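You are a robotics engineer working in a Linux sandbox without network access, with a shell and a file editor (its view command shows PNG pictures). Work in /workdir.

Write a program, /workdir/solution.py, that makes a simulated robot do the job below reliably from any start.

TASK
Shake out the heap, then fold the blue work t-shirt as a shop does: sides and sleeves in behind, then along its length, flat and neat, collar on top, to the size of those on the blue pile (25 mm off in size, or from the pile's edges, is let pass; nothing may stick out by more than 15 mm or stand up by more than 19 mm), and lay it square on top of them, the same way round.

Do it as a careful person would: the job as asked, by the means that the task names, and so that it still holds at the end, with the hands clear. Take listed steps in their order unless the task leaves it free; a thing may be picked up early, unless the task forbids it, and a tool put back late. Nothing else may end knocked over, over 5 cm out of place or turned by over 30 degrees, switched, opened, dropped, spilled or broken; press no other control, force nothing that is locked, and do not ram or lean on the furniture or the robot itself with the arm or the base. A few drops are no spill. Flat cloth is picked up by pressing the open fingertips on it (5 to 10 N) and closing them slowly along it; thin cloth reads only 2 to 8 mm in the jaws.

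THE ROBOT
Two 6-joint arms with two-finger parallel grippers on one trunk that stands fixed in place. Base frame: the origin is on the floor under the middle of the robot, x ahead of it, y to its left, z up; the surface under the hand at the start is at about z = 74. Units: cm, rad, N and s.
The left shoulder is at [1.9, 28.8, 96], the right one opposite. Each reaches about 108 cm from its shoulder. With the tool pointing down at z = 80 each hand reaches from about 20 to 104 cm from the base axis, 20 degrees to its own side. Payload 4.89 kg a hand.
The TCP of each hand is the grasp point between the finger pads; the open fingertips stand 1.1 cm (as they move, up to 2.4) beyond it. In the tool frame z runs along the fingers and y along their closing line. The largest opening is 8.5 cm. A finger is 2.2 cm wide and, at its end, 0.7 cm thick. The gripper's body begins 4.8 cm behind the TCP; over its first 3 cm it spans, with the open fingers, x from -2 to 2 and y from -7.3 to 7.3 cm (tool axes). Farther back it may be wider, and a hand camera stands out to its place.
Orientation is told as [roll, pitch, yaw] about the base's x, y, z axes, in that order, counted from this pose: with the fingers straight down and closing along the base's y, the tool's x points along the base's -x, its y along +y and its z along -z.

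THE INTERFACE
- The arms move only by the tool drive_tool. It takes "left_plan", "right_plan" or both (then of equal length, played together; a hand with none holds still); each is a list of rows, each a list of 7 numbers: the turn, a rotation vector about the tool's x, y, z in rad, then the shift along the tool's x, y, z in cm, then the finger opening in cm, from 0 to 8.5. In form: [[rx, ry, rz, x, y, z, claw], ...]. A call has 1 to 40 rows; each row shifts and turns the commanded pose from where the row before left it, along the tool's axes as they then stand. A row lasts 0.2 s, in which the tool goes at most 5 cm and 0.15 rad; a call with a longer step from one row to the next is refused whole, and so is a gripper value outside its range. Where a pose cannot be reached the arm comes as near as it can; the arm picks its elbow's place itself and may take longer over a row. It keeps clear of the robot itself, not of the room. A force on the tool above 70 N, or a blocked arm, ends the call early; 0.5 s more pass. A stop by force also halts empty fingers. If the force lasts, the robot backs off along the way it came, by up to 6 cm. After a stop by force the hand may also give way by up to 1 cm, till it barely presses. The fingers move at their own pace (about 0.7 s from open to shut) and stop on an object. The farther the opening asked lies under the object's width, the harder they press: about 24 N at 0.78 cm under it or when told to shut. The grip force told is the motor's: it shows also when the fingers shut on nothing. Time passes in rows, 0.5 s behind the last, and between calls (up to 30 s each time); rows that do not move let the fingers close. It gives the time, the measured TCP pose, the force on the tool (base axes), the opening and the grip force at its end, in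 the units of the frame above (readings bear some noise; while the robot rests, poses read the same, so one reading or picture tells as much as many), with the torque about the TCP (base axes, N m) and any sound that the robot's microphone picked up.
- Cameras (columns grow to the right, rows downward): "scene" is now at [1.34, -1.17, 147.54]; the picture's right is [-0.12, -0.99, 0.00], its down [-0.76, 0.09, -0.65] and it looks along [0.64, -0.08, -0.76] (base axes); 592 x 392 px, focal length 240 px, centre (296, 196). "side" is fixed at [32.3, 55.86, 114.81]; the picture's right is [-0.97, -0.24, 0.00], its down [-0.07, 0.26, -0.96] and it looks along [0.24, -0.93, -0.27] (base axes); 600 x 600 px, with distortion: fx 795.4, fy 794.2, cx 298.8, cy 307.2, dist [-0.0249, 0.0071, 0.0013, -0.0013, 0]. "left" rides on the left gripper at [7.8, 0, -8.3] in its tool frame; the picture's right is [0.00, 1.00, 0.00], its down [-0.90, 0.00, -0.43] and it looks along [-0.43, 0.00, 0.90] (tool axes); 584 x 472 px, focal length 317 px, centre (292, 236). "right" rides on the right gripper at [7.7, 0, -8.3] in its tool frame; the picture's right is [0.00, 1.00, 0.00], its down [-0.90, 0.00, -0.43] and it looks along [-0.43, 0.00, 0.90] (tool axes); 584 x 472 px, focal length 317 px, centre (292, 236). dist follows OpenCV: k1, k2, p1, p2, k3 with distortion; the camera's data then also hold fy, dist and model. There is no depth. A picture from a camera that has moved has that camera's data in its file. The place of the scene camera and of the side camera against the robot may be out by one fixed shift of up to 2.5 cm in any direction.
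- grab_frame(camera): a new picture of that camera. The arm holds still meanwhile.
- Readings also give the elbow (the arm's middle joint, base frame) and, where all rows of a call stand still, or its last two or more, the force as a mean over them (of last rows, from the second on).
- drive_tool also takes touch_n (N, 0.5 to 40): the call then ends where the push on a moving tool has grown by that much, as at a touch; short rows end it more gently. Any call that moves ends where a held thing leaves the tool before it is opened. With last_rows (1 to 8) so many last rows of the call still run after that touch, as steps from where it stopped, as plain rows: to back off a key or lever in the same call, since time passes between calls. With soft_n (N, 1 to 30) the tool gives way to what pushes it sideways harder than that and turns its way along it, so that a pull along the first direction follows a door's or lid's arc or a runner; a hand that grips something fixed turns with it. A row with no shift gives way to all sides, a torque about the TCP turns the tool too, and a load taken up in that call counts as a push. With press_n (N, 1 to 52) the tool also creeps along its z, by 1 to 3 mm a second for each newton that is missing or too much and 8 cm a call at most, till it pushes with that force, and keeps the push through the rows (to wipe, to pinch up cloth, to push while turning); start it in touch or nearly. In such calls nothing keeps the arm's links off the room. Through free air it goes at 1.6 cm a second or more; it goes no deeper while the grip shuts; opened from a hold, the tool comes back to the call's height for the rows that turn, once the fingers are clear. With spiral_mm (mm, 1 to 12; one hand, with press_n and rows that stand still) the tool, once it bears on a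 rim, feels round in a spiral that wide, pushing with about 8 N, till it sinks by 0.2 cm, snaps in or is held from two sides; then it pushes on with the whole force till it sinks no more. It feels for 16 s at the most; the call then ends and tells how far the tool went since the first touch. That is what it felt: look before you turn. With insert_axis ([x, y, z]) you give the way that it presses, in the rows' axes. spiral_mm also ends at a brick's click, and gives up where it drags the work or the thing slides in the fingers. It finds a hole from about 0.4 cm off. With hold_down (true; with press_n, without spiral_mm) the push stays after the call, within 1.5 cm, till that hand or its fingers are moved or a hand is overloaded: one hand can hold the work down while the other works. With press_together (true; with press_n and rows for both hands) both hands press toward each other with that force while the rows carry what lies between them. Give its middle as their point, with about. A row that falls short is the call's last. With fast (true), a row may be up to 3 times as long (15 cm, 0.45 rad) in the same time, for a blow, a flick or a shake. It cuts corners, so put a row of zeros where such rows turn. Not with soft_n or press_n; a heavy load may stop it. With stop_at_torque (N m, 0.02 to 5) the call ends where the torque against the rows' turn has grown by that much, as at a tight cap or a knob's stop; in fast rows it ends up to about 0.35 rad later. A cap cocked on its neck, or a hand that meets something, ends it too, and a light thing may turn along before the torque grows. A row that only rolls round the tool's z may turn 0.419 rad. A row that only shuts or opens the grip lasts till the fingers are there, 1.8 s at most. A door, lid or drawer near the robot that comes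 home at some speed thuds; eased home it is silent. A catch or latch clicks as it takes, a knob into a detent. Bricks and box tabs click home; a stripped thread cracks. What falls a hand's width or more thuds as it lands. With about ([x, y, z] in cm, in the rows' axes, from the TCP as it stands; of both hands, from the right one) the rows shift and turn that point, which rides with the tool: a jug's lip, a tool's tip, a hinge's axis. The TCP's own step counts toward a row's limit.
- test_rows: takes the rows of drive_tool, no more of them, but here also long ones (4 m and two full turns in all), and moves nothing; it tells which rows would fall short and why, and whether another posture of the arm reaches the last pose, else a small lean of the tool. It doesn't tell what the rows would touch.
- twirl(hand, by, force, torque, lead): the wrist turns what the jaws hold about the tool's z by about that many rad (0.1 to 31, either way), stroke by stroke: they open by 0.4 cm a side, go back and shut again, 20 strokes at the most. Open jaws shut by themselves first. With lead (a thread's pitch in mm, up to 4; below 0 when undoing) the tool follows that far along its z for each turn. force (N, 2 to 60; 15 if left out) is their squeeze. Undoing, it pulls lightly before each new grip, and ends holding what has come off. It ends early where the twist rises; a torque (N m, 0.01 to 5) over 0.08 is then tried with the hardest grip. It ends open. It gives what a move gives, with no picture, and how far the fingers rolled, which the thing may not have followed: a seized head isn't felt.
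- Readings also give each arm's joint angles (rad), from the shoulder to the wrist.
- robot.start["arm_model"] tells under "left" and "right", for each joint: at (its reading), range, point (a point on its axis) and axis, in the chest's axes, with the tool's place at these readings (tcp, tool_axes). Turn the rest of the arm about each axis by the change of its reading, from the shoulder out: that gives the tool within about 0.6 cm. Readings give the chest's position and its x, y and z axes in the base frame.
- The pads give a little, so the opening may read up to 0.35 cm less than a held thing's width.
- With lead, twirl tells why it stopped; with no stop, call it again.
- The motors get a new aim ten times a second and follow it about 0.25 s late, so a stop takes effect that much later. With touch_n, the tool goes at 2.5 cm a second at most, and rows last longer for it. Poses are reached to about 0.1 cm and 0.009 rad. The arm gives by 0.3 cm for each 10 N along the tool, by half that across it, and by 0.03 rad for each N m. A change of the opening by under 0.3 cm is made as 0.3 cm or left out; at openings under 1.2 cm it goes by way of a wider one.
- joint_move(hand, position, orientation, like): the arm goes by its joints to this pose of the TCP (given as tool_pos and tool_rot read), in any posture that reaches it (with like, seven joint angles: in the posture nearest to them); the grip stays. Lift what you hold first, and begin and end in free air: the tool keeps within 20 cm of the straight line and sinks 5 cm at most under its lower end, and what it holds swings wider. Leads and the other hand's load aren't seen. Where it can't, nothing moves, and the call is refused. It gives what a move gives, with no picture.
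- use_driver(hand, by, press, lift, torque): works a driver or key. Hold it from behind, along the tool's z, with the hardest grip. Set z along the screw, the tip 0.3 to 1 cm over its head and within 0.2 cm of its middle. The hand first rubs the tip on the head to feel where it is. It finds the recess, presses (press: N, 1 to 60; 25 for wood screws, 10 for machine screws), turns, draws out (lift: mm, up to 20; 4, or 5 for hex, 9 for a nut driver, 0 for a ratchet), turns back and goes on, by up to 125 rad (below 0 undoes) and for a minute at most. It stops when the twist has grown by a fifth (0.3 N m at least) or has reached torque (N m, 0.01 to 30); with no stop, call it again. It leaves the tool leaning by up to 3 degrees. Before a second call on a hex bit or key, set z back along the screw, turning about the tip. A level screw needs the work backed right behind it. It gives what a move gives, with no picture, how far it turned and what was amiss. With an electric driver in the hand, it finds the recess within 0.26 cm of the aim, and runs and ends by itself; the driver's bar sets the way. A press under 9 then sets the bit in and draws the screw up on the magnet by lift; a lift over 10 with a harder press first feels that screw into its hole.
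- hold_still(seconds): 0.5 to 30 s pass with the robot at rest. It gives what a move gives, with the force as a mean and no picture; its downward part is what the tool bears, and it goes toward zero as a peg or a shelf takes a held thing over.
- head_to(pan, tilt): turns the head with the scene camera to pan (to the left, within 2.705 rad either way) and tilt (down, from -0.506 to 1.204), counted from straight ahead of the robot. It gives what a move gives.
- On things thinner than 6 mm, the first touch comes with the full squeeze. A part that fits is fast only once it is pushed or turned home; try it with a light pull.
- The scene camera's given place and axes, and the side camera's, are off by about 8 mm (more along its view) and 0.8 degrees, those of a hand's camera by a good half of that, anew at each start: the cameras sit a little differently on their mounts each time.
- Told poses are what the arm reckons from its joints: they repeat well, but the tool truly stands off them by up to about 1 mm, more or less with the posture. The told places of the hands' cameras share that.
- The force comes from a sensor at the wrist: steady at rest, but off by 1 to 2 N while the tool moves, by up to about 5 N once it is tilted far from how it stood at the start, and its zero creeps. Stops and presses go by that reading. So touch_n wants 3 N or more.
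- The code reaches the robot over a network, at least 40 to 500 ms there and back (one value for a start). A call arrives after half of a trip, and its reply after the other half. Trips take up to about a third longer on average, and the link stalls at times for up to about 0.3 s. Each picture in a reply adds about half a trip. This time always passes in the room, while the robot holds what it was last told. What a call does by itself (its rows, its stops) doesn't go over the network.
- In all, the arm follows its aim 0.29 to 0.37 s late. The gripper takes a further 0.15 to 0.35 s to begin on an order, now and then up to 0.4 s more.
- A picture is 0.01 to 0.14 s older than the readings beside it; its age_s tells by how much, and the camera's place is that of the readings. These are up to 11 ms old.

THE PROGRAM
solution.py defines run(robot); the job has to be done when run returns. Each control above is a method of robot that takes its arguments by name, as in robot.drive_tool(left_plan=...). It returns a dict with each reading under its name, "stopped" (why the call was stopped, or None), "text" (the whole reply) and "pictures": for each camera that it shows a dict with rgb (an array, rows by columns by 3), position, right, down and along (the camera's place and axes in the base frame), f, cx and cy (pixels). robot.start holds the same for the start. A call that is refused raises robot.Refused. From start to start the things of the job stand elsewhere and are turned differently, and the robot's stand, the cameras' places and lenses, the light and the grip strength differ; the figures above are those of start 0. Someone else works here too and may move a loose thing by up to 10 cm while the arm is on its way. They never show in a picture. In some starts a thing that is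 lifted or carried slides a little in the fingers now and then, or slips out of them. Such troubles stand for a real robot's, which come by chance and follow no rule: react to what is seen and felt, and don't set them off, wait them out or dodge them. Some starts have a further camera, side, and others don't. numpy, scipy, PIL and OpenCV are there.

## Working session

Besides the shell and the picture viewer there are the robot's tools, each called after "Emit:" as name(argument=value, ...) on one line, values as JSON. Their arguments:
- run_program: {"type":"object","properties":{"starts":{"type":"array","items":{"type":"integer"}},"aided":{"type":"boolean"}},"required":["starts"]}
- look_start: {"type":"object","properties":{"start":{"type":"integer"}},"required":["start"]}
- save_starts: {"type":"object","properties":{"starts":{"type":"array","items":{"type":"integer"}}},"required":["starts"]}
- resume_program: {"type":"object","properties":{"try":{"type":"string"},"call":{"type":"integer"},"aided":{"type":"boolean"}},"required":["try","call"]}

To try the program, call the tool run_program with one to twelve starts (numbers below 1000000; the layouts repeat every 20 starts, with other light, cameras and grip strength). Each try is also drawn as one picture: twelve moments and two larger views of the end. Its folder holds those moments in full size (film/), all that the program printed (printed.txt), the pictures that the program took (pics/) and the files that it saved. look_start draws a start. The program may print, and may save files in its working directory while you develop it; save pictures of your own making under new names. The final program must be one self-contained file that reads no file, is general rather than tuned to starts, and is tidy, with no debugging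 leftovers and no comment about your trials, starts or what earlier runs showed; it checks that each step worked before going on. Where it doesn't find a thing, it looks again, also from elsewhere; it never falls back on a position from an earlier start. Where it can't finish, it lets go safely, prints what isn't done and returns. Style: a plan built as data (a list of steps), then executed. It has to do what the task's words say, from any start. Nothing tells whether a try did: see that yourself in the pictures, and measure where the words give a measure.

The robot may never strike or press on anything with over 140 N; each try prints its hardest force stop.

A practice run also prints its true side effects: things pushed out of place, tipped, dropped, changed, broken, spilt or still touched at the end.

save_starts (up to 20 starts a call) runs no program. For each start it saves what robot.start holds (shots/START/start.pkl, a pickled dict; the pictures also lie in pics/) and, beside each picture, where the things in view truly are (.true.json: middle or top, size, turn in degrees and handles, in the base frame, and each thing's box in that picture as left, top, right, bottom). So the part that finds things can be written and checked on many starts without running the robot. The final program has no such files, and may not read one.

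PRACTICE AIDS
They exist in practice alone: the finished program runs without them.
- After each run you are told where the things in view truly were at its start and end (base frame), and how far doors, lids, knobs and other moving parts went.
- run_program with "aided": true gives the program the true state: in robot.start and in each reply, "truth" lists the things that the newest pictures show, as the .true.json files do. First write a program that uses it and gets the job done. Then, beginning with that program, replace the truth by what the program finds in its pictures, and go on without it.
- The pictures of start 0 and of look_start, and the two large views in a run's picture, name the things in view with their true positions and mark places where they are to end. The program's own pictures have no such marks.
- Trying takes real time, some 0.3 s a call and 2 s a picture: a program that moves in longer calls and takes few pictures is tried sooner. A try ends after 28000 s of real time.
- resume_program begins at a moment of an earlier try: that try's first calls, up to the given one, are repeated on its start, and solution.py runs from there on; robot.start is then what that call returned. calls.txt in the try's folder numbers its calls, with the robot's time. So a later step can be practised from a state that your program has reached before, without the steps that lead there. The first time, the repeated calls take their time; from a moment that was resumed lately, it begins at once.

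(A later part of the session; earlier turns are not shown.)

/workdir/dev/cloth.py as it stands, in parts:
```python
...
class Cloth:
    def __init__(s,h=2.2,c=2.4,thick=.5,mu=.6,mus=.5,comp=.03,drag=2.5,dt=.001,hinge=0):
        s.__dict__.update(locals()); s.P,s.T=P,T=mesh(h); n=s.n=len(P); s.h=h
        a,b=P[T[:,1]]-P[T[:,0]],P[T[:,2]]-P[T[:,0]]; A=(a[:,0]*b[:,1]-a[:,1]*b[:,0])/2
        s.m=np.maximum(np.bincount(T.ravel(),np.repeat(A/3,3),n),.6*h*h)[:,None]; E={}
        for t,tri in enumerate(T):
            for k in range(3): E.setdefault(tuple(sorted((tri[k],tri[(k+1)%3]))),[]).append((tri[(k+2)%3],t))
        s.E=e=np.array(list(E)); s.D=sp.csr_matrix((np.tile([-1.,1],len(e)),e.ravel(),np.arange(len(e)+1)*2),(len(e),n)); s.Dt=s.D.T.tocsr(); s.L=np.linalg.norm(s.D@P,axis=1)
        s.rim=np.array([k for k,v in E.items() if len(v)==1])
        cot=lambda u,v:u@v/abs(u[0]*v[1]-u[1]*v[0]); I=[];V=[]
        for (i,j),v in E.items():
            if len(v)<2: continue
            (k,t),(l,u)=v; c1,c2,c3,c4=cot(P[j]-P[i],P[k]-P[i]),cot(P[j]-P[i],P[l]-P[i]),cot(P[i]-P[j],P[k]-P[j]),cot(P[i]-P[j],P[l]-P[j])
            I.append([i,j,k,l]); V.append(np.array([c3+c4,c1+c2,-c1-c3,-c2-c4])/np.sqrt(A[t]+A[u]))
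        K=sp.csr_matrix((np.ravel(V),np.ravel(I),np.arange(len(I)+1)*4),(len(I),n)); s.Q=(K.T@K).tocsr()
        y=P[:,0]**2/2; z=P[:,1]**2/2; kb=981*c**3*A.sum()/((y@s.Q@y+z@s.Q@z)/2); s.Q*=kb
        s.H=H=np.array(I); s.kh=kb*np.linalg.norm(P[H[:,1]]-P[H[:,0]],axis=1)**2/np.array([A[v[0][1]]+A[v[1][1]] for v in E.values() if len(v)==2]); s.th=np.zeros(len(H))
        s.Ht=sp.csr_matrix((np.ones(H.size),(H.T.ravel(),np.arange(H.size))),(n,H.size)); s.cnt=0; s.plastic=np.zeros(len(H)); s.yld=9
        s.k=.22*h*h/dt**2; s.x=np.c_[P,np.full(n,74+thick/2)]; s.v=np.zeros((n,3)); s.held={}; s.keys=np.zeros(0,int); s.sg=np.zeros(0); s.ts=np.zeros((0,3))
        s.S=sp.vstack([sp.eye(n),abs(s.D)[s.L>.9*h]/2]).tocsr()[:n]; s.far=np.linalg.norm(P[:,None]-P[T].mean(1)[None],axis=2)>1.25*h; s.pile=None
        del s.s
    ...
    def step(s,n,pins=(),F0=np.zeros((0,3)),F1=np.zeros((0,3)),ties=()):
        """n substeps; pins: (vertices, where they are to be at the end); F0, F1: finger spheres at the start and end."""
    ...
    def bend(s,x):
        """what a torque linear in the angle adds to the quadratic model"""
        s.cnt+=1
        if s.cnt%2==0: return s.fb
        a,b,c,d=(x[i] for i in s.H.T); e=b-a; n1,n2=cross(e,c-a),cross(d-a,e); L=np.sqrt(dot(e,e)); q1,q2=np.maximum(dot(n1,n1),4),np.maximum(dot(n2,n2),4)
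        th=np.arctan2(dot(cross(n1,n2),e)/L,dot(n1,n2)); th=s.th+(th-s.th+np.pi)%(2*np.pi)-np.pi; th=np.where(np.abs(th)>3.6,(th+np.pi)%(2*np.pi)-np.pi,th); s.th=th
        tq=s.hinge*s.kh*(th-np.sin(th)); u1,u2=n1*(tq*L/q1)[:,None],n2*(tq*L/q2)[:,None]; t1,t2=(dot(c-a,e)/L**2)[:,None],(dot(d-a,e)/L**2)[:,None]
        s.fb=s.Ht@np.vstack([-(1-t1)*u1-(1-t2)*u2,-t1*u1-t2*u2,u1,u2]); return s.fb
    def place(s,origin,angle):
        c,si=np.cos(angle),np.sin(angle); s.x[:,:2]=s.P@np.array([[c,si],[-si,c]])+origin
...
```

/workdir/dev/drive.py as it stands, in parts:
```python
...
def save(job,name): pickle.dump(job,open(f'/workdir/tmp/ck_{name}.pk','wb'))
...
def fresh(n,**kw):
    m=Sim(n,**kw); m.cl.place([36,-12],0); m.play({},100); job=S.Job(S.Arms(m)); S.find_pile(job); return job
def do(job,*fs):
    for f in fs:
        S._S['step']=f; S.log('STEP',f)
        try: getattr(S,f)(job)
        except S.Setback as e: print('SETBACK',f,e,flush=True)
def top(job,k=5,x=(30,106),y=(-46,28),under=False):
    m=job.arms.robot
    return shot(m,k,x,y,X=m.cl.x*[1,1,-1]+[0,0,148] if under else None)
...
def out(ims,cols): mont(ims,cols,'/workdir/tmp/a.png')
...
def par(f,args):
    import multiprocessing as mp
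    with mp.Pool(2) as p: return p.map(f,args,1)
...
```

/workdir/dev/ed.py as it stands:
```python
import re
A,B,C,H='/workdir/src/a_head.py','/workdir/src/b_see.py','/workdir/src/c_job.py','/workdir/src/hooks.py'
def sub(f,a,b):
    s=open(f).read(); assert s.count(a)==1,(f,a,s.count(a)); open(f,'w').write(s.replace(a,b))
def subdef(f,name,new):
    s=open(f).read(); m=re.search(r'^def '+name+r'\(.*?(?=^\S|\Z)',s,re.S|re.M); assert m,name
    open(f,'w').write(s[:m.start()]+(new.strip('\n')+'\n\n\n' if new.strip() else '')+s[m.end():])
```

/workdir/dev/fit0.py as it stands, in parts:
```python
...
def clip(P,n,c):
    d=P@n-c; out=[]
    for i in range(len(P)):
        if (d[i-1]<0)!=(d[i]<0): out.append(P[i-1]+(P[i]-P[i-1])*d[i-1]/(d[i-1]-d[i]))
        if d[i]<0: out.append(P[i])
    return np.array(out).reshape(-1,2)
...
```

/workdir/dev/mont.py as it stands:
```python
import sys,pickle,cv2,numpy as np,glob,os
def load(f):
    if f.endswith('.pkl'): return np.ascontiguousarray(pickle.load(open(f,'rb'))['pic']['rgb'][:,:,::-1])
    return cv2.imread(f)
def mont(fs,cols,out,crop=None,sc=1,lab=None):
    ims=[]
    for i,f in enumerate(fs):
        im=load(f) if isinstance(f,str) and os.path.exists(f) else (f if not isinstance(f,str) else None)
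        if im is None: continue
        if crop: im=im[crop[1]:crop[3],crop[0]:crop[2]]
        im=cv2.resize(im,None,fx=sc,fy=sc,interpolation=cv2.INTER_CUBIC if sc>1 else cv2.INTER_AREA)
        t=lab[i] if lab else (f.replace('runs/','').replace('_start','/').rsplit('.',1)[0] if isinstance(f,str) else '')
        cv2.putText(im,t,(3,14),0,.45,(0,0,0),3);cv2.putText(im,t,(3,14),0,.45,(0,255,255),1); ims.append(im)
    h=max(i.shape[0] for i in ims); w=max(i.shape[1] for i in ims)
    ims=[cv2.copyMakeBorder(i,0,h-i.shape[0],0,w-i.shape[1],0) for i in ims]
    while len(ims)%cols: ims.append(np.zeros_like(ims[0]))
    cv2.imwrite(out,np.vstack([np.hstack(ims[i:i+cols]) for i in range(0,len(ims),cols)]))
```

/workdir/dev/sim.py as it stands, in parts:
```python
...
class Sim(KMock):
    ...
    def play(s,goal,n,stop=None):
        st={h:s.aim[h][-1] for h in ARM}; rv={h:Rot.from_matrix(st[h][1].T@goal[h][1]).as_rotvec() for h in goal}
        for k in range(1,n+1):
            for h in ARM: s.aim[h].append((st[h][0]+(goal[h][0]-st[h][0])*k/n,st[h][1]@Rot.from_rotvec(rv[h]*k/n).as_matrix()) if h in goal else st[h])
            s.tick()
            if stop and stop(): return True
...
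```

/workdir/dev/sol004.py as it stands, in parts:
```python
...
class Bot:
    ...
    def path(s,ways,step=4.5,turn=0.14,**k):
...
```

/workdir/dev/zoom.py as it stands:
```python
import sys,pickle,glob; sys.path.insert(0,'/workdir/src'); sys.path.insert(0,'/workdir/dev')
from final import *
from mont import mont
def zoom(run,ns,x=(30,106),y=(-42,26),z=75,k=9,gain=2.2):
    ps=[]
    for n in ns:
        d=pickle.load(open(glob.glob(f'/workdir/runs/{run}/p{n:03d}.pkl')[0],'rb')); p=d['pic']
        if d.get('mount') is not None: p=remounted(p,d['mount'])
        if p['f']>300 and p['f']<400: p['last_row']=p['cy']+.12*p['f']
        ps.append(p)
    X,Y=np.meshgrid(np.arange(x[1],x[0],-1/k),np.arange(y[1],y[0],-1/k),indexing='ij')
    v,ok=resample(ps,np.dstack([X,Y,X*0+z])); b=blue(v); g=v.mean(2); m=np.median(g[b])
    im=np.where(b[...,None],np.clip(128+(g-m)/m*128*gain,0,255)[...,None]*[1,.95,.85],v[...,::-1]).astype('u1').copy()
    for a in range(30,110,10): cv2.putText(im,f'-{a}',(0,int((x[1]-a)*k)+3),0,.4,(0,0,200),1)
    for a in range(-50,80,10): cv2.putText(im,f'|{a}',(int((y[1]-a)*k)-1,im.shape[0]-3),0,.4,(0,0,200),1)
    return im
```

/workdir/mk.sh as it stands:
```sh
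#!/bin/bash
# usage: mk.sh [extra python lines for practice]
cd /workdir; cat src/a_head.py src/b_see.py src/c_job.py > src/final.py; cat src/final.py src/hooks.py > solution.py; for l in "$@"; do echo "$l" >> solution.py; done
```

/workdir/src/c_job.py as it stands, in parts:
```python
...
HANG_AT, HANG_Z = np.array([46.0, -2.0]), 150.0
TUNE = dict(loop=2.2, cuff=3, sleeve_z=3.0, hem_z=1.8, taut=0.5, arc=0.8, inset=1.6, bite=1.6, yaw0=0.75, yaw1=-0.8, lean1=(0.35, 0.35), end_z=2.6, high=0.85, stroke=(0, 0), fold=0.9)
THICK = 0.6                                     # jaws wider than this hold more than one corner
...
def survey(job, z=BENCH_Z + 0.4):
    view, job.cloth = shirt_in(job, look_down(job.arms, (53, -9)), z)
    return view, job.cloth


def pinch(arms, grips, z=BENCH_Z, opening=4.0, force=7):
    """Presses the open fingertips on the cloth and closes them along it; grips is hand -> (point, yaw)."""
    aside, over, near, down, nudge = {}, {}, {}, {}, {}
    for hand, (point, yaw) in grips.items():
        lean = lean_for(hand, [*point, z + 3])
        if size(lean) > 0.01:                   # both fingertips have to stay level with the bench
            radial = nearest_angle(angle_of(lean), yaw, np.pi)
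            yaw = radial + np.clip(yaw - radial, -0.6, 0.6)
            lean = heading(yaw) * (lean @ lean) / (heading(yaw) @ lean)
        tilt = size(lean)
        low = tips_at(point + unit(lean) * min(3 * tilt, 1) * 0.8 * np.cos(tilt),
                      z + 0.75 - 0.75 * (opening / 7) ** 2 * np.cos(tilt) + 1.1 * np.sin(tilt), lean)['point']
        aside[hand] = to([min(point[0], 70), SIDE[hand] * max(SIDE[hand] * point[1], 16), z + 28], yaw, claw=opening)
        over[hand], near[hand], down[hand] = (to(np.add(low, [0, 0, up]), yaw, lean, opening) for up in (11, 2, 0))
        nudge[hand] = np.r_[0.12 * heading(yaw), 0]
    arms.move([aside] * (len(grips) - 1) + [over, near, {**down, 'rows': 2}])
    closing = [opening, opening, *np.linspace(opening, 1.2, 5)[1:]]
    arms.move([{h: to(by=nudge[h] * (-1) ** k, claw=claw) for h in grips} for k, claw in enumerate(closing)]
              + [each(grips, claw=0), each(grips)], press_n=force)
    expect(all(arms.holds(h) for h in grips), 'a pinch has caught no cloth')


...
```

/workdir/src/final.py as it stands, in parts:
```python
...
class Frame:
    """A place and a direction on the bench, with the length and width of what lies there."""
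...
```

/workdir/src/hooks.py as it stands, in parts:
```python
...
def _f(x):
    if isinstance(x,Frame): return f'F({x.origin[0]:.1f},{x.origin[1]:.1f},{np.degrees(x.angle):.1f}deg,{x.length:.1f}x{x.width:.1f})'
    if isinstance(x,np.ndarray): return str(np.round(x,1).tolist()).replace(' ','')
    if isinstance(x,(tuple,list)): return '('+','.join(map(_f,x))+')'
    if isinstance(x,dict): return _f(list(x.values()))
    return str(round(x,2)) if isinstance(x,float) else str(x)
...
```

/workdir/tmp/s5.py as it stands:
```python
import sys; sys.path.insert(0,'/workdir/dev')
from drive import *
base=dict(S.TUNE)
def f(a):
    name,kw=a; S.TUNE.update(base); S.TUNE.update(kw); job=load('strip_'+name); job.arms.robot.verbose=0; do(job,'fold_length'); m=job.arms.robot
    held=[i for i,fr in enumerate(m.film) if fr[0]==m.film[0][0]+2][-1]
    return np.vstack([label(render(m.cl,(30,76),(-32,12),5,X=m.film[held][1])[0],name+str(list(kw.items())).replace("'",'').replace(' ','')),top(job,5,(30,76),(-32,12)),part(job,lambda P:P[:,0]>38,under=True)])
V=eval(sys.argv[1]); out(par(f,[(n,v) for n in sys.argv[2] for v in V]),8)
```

View /workdir/tmp/a.png

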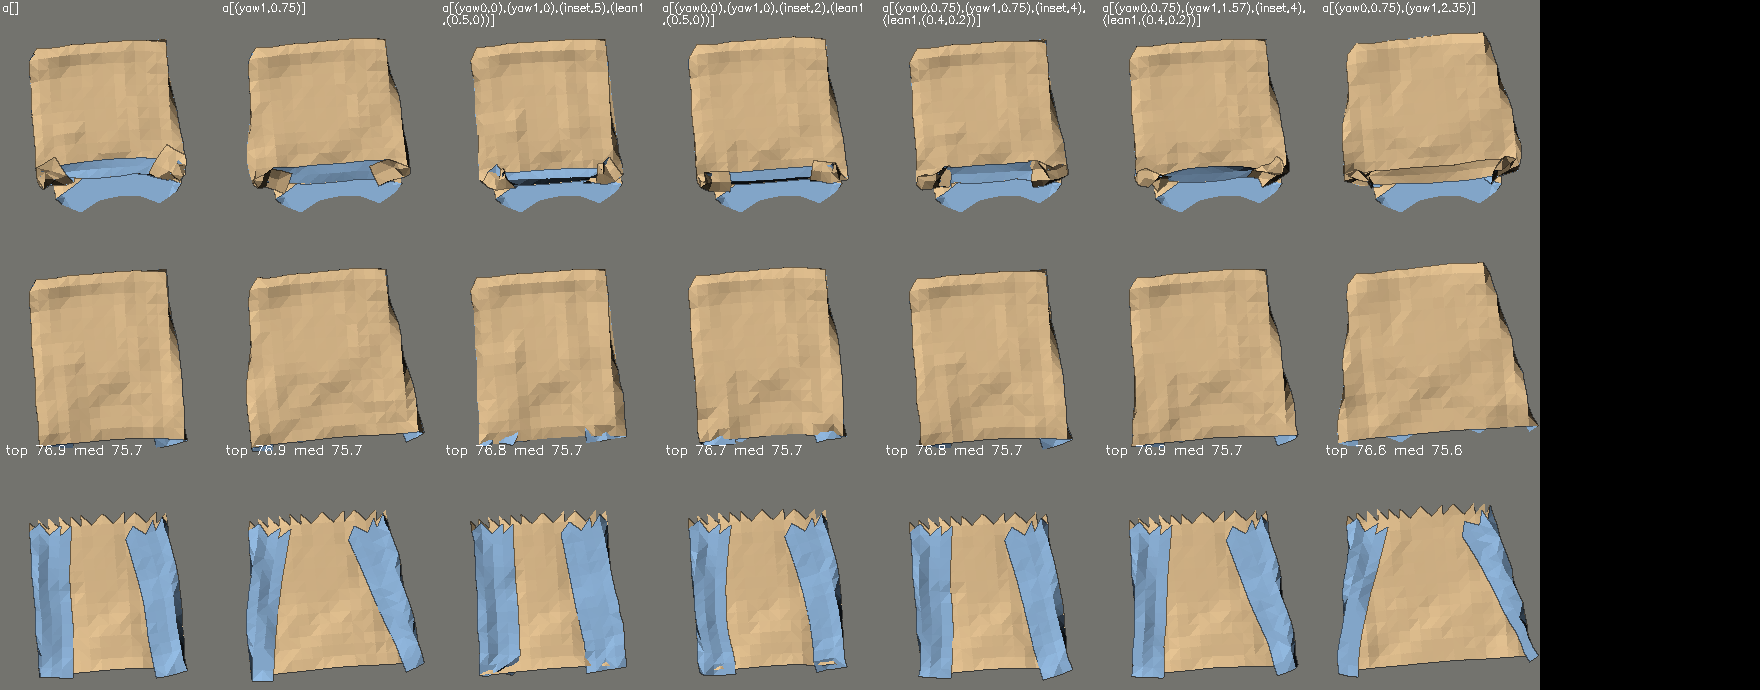

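```bash
cd /workdir; grep -n "def fold_length" -A22 tmp/src_010/c_job.py | cut -c1-170; ls runs/007*/ | tr '\n' ' '; grep -n "def fold_length\|def length" -A22 runs/007*/solution.py | cut -c1-190 | head -40; python -c "
import sys; sys.path.insert(0,'dev')
from zoom import *
mont([zoom('010*',(78,80),k=7),zoom('010*',(90,92),k=7),zoom('010*',(97,99),k=7),zoom('007*',(40,42),k=7),zoom('010*',(42,44),k=7),zoom('010*',(114,116),x=(24,100),y=(10,78),k=7,z=79)],3,'tmp/a.png')"
```

```text
317:def fold_length(job):
318-    """Carries the hem up to the shoulders."""
319-    arms, shirt, cloth = job.arms, job.shirt, job.cloth
320-    across = {h: SIDE[h] * (edge(shirt, cloth, shirt.length - 2.5, SIDE[h]) - 1.9) for h in HANDS}
321-    points = {h: shirt.at(far_end(shirt, cloth, across[h]) - 1.0, across[h]) for h in HANDS}
322-    pinch_pair(arms, points, shirt.origin, z=BENCH_Z + 0.2, opening=4.5)
323-    span, start, end = size(points['left'] - points['right']), shirt.length - 1, 6.5
324-
325-    def way(part, up, spin):
326-        return arms.abreast(shirt.at(start + (end - start) * part), BENCH_Z + FINGERTIP + up, span, shirt.angle,
327-                            spin * np.pi, step=6)
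328-
329-    outward = {h: to(by=[*(2.5 * SIDE[h] * left_of(heading(shirt.angle))), 0.3]) for h in HANDS}
330-    arms.move([way(0.06, 5, 0.12), way(0.35, 17, 0.45), way(0.6, 17, 0.65), way(0.92, 4.5, 1), way(1, 1.6, 1),
331-               each(claw=4.5), {**outward, 'rows': 2}, each(by=[0, 0, 10])])
332-    _, cloth = survey(job, BENCH_Z + 1.3)
333-    job.shirt, misfit = collar_frame(cloth, shirt.angle)
334-    expect(abs(job.shirt.length - job.pile.length) < 3 and abs(job.shirt.width - job.pile.width) < 3,
335-           'the folded shirt is not the size of the pile')
336-
337-
338-def lay_on_pile(job):
339-    """Takes all layers at the shoulders, swings the folded shirt face up and lays it on the pile."""
calls.txt film film.png log.txt p002.pkl p004.pkl p006.pkl p009.pkl p010.pkl p013.pkl p015.pkl p016.pkl p019.pkl p021.pkl p026.pkl p028.pkl p033.pkl p035.pkl p040.pkl p042.pkl p046.pkl p048.pkl p050.pkl p051.pkl p054.pkl p056.pkl pics printed.txt solution.py v002_pile.pkl v006_s1.pkl v021_flat.pkl v028_sleeves.pkl v035_strip.pkl v042_pack.pkl v054_pile.pkl 347:def length(arms,pile,f,LEN):
348-    view,m=survey(arms,'strip',-8,BENCH_Z+.8,pile=pile); log('profile',[(v,round(edge(f,m,v,1),1),round(edge(f,m,v,-1),1)) for v in range(6,int(f.length),6)])
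349-    b=left_of(f.axis); L=f.local(GRID[m]); end=np.percentile(L[:,0],99.6); v=end-1.8
350-    u={h:edge(f,m,end-3,SIDE[h])-2.2 for h in HANDS}
351-    pinch(arms,{h:(f.at(v,SIDE[h]*u[h]),b) for h in HANDS},z=BENCH_Z+.5)
352-    w=v-LEN; way=lambda v,z,lean=None,**k:{**{h:to([*f.at(v,SIDE[h]*(u[h]+.5)),BENCH_Z+2.4+z],lean=lean) for h in HANDS},'step':6,**k}
353-    arms.move([way(v-3,5),way(LEN+.35*w,.55*w),way(LEN-.2*w,.55*w,f.axis*.3),way(LEN-w+3,2.5,f.axis*.8),{h:to(claw=2.5) for h in HANDS},{h:to(by=[*(-f.axis*4),1.5]) for h in HANDS}|{'row
354-def transfer(arms,pile,f):
355-    view,m=survey(arms,'pack',-8,BENCH_Z+1.2,pile=pile); p=box_round(m,f.axis); log('pack',p.middle,np.degrees(angle_of(p.axis)),p.length,p.width)
356-    half=p.width/2-2.5
357-    pinch(arms,{h:(p.at(p.length/2-1.8,SIDE[h]*half),p.axis) for h in HANDS},z=BENCH_Z+.8,opening=5)
358-    a0=angle_of(p.axis); a=angle_of(pile.axis); Y={h:arms.yaw[h]-a0 for h in HANDS}; d=2*half+.5; H=p.length-2; Z=78+2.4; far=pile.length/2; end=-pile.length/2+1.5
359-    arms.move([both(p.at(p.length/2-4,0),BENCH_Z+9,d,a0,Y,step=5),both(p.at(-p.length/2+6,0),BENCH_Z+H,d,a0,Y,step=6),both(p.at(-p.length/2+6,0),Z+H+4,d,a0,Y,step=6)])
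360-    arms.picture('scene')
361-    arms.move([both(pile.at(far-1,0),Z+H+3,d,a,Y,pile.axis*.9,step=5),{'rows':3}])
362-    arms.picture('scene')
363-    arms.move([both(pile.at(far-1,0),Z+H-2,d,a,Y,pile.axis*.9,step=3),both(pile.at(far-9,0),Z+H-8,d,a,Y,pile.axis*.8,step=3),both(pile.at(end+7,0),Z+6,d,a,Y,pile.axis*.7,step=4),both(pil
364-    arms.picture('scene'); arms.picture('right')
365-    arms.move([{h:to(claw=3) for h in HANDS},{h:to(by=[*(-pile.axis*4),2.5]) for h in HANDS}|{'rows':2},rise(14)])
366-def run(robot):
367-    arms=Arms(robot); pile=look_pile(arms,[58,43])
368-    lay(arms,pile); f=sides(arms,pile,28.6); length(arms,pile,f,37); transfer(arms,pile,f); look_pile(arms,pile.middle)
369-    arms.move([dict(left=camera_aim([30,pile.middle[1]-5,92],1.0))]); arms.picture('left')
```

View /workdir/tmp/a.png

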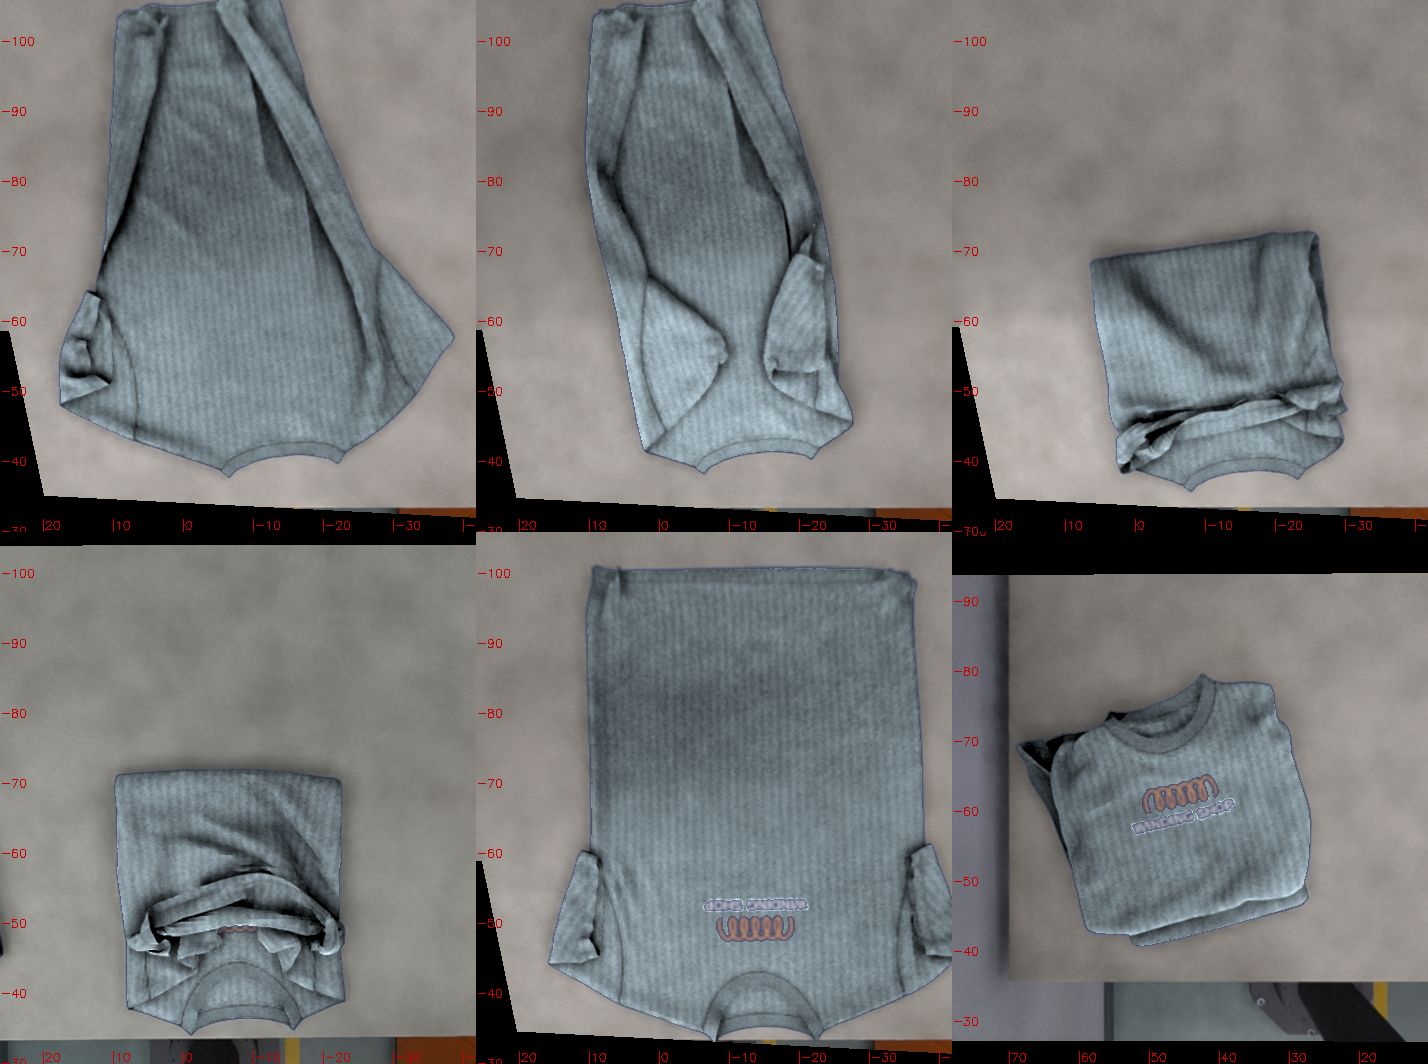

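```bash
cd /workdir; python - <<'E'
import sys; sys.path.insert(0,'dev')
from ed import *
f='dev/cloth.py'
sub(f,"tq=s.hinge*s.kh*(th-np.sin(th));","s.plastic=np.clip(s.plastic,th-s.dead,th+s.dead); tq=s.kh*(s.hinge*(th-np.sin(th))+3*(th-s.plastic));")
sub(f,"hinge=0):","hinge=0,dead=0):")
sub(f,"        if s.cnt%2==0: return s.fb","        if s.cnt%2==0 and not s.dead: return s.fb")
sub(C,"np.clip(yaw - radial, -0.6, 0.6)","np.clip(yaw - radial, -0.8, 0.8)")
sub(C,"fold=0.9","fold=2.2")
E
cat > tmp/c2.py <<'E'
import sys,time; sys.path.insert(0,'/workdir/dev')
from cloth import *
def run(cl,idx,f,T):
    x0=cl.x[idx].copy(); n=int(T/.008)
    for k in range(1,n+1): cl.step(8,[(idx,x0+f(k/n))])
for kw in (dict(c=2),dict(c=1.4,dead=.3),dict(c=1.2,dead=.3),dict(c=1.2,dead=.6),dict(c=1.0,dead=.3)):
  o=[]
  for r in (2.3,3.3,4.5,10):
    cl=Cloth(hinge=1,**kw); cl.place([34,-9],0); run(cl,np.where(cl.P[:,0]>68)[0],lambda u:np.array([-r*(1-np.cos(np.pi*u)),0,.8*r*np.sin(np.pi*u)+.8*u]),1)
    for k in range(100): cl.step(8)
    o.append((round(np.median(cl.x[cl.P[:,0]>68,0])-102.5,1).item(),round(cl.x[:,2].max()-74,1).item()))
  print(kw,o)
E
OMP_NUM_THREADS=1 python tmp/c2.py
```

```text
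{'c': 2} [(-0.1, 0.2), (0.0, 0.2), (-0.1, 0.2), (-20.1, 2.3)]
{'c': 1.4, 'dead': 0.3} [(-0.1, 0.2), (-7.8, 1.9), (-9.0, 1.0), (-20.4, 2.3)]
{'c': 1.2, 'dead': 0.3} [(-4.5, 1.1), (-8.0, 2.0), (-9.0, 0.8), (-20.4, 2.2)]
{'c': 1.2, 'dead': 0.6} [(-4.0, 2.0), (-8.4, 1.6), (-9.0, 0.8), (-20.4, 2.3)]
{'c': 1.0, 'dead': 0.3} [(-4.6, 0.8), (-8.9, 0.7), (-9.0, 0.8), (-20.8, 2.1)]
```

```bash
cd /workdir; cat > tmp/s4.py <<'E'
import sys; sys.path.insert(0,'/workdir/dev')
from drive import *
def f(a):
    name,kw=a
    job=fresh(4,**kw); m=job.arms.robot; m.verbose=0; m.cl.place([34.,-12],.12); m.flip=True; m.play({},50); job.shirt=S.Frame(np.array([34.,-12]),.12,68.5); S.survey(job); save(job,'laid_'+name)
    do(job,'fold_sides'); save(job,'strip_'+name); print(S._f(job.shirt)); return top(job)
out(par(f,[('a',{}),('b',dict(c=1.4,dead=.3)),('c',dict(c=1.2,dead=.4))]),3)
E
./mk.sh; python tmp/s4.py; cp tmp/a.png tmp/b.png
time python tmp/s5.py "[dict(yaw0=0,yaw1=0,inset=5,bite=1,lean1=(.5,0)),dict(yaw0=1.2,yaw1=1.57,inset=5,lean1=(.45,.2)),dict(yaw0=1.2,yaw1=1.57,inset=5,lean1=(.45,.2),stroke=(3,0)),dict(yaw0=1.2,yaw1=1.57,inset=6.5,lean1=(.45,.3),stroke=(3,0))]" ac
```

```text
call 50 ['move', 'fold_side', 'fold_sides', 'do'] {'arms': (1, [2.6, 4.0, 0.0])}
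F(33.9,-12.0,6.9deg,68.3x29.6)
call 50 ['move', 'fold_side', 'fold_sides', 'do'] {'arms': (1, [2.6, 4.0, 0.0])}
F(33.8,-10.8,5.9deg,68.5x28.7)
call 50 ['move', 'fold_side', 'fold_sides', 'do'] {'arms': (1, [2.6, 4.0, 0.0])}
F(33.9,-11.7,6.4deg,68.3x29.6)
real	1m7.073s
user	2m10.591s
sys	0m0.555s
```

View /workdir/tmp/a.png

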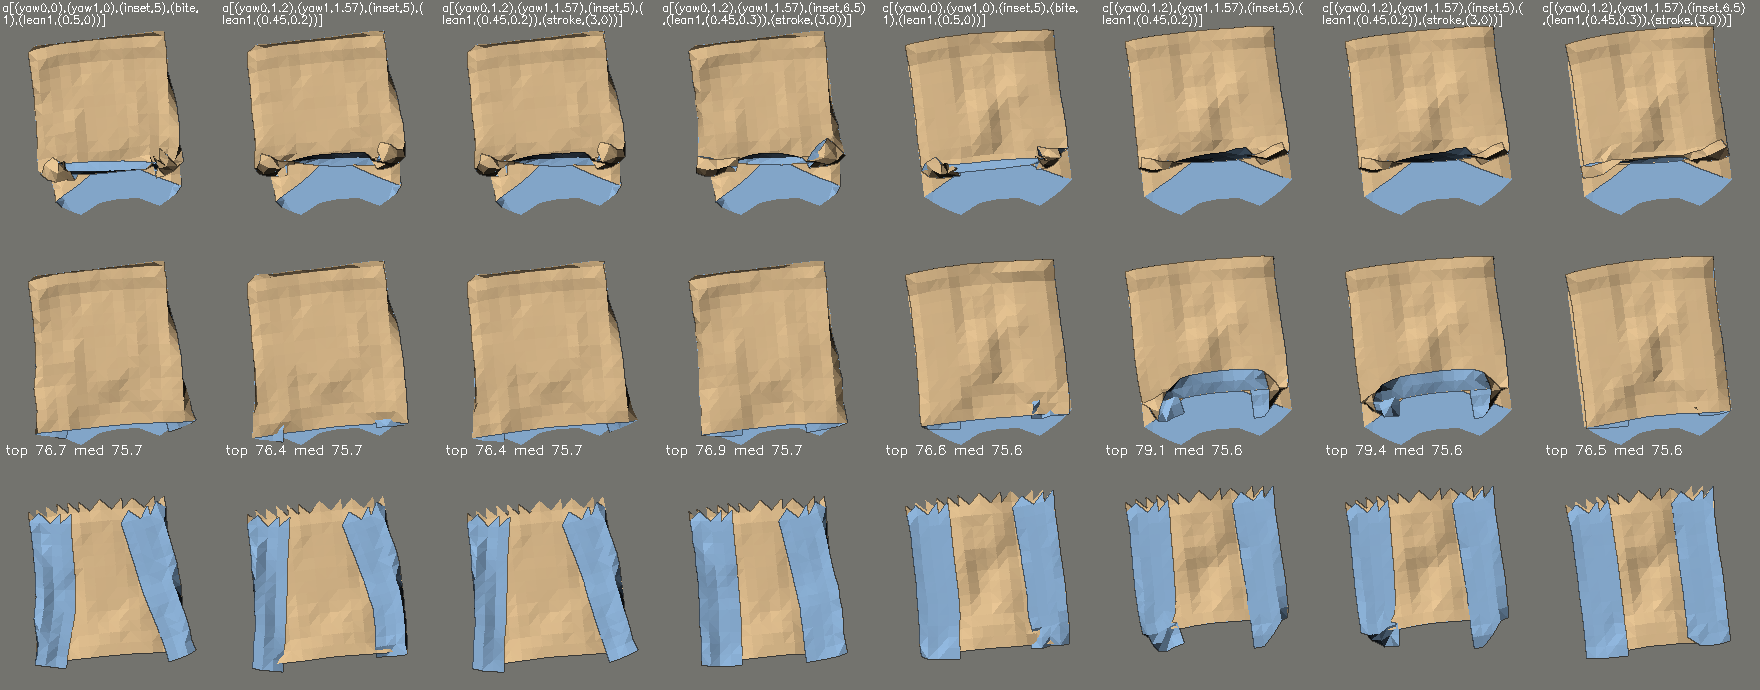

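View /workdir/tmp/b.png

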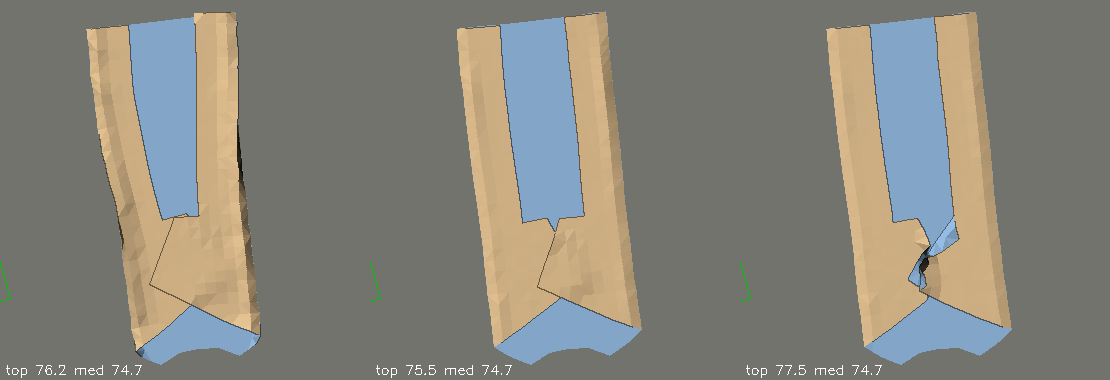

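```bash
cd /workdir; python -c "
import cv2,sys; sys.path.insert(0,'dev')
from mont import mont
mont([cv2.imread(f'runs/011_start4/s{n:03d}.jpg')[170:600] for n in (48,49,50,69,70,57)],3,'tmp/a.png')"; ls runs/00[2-9]*/ | grep -i "jpg\|png" | sort | uniq -c | head -30
```

```text
     30 film.png
     12 top0.png
     12 top1.png
```

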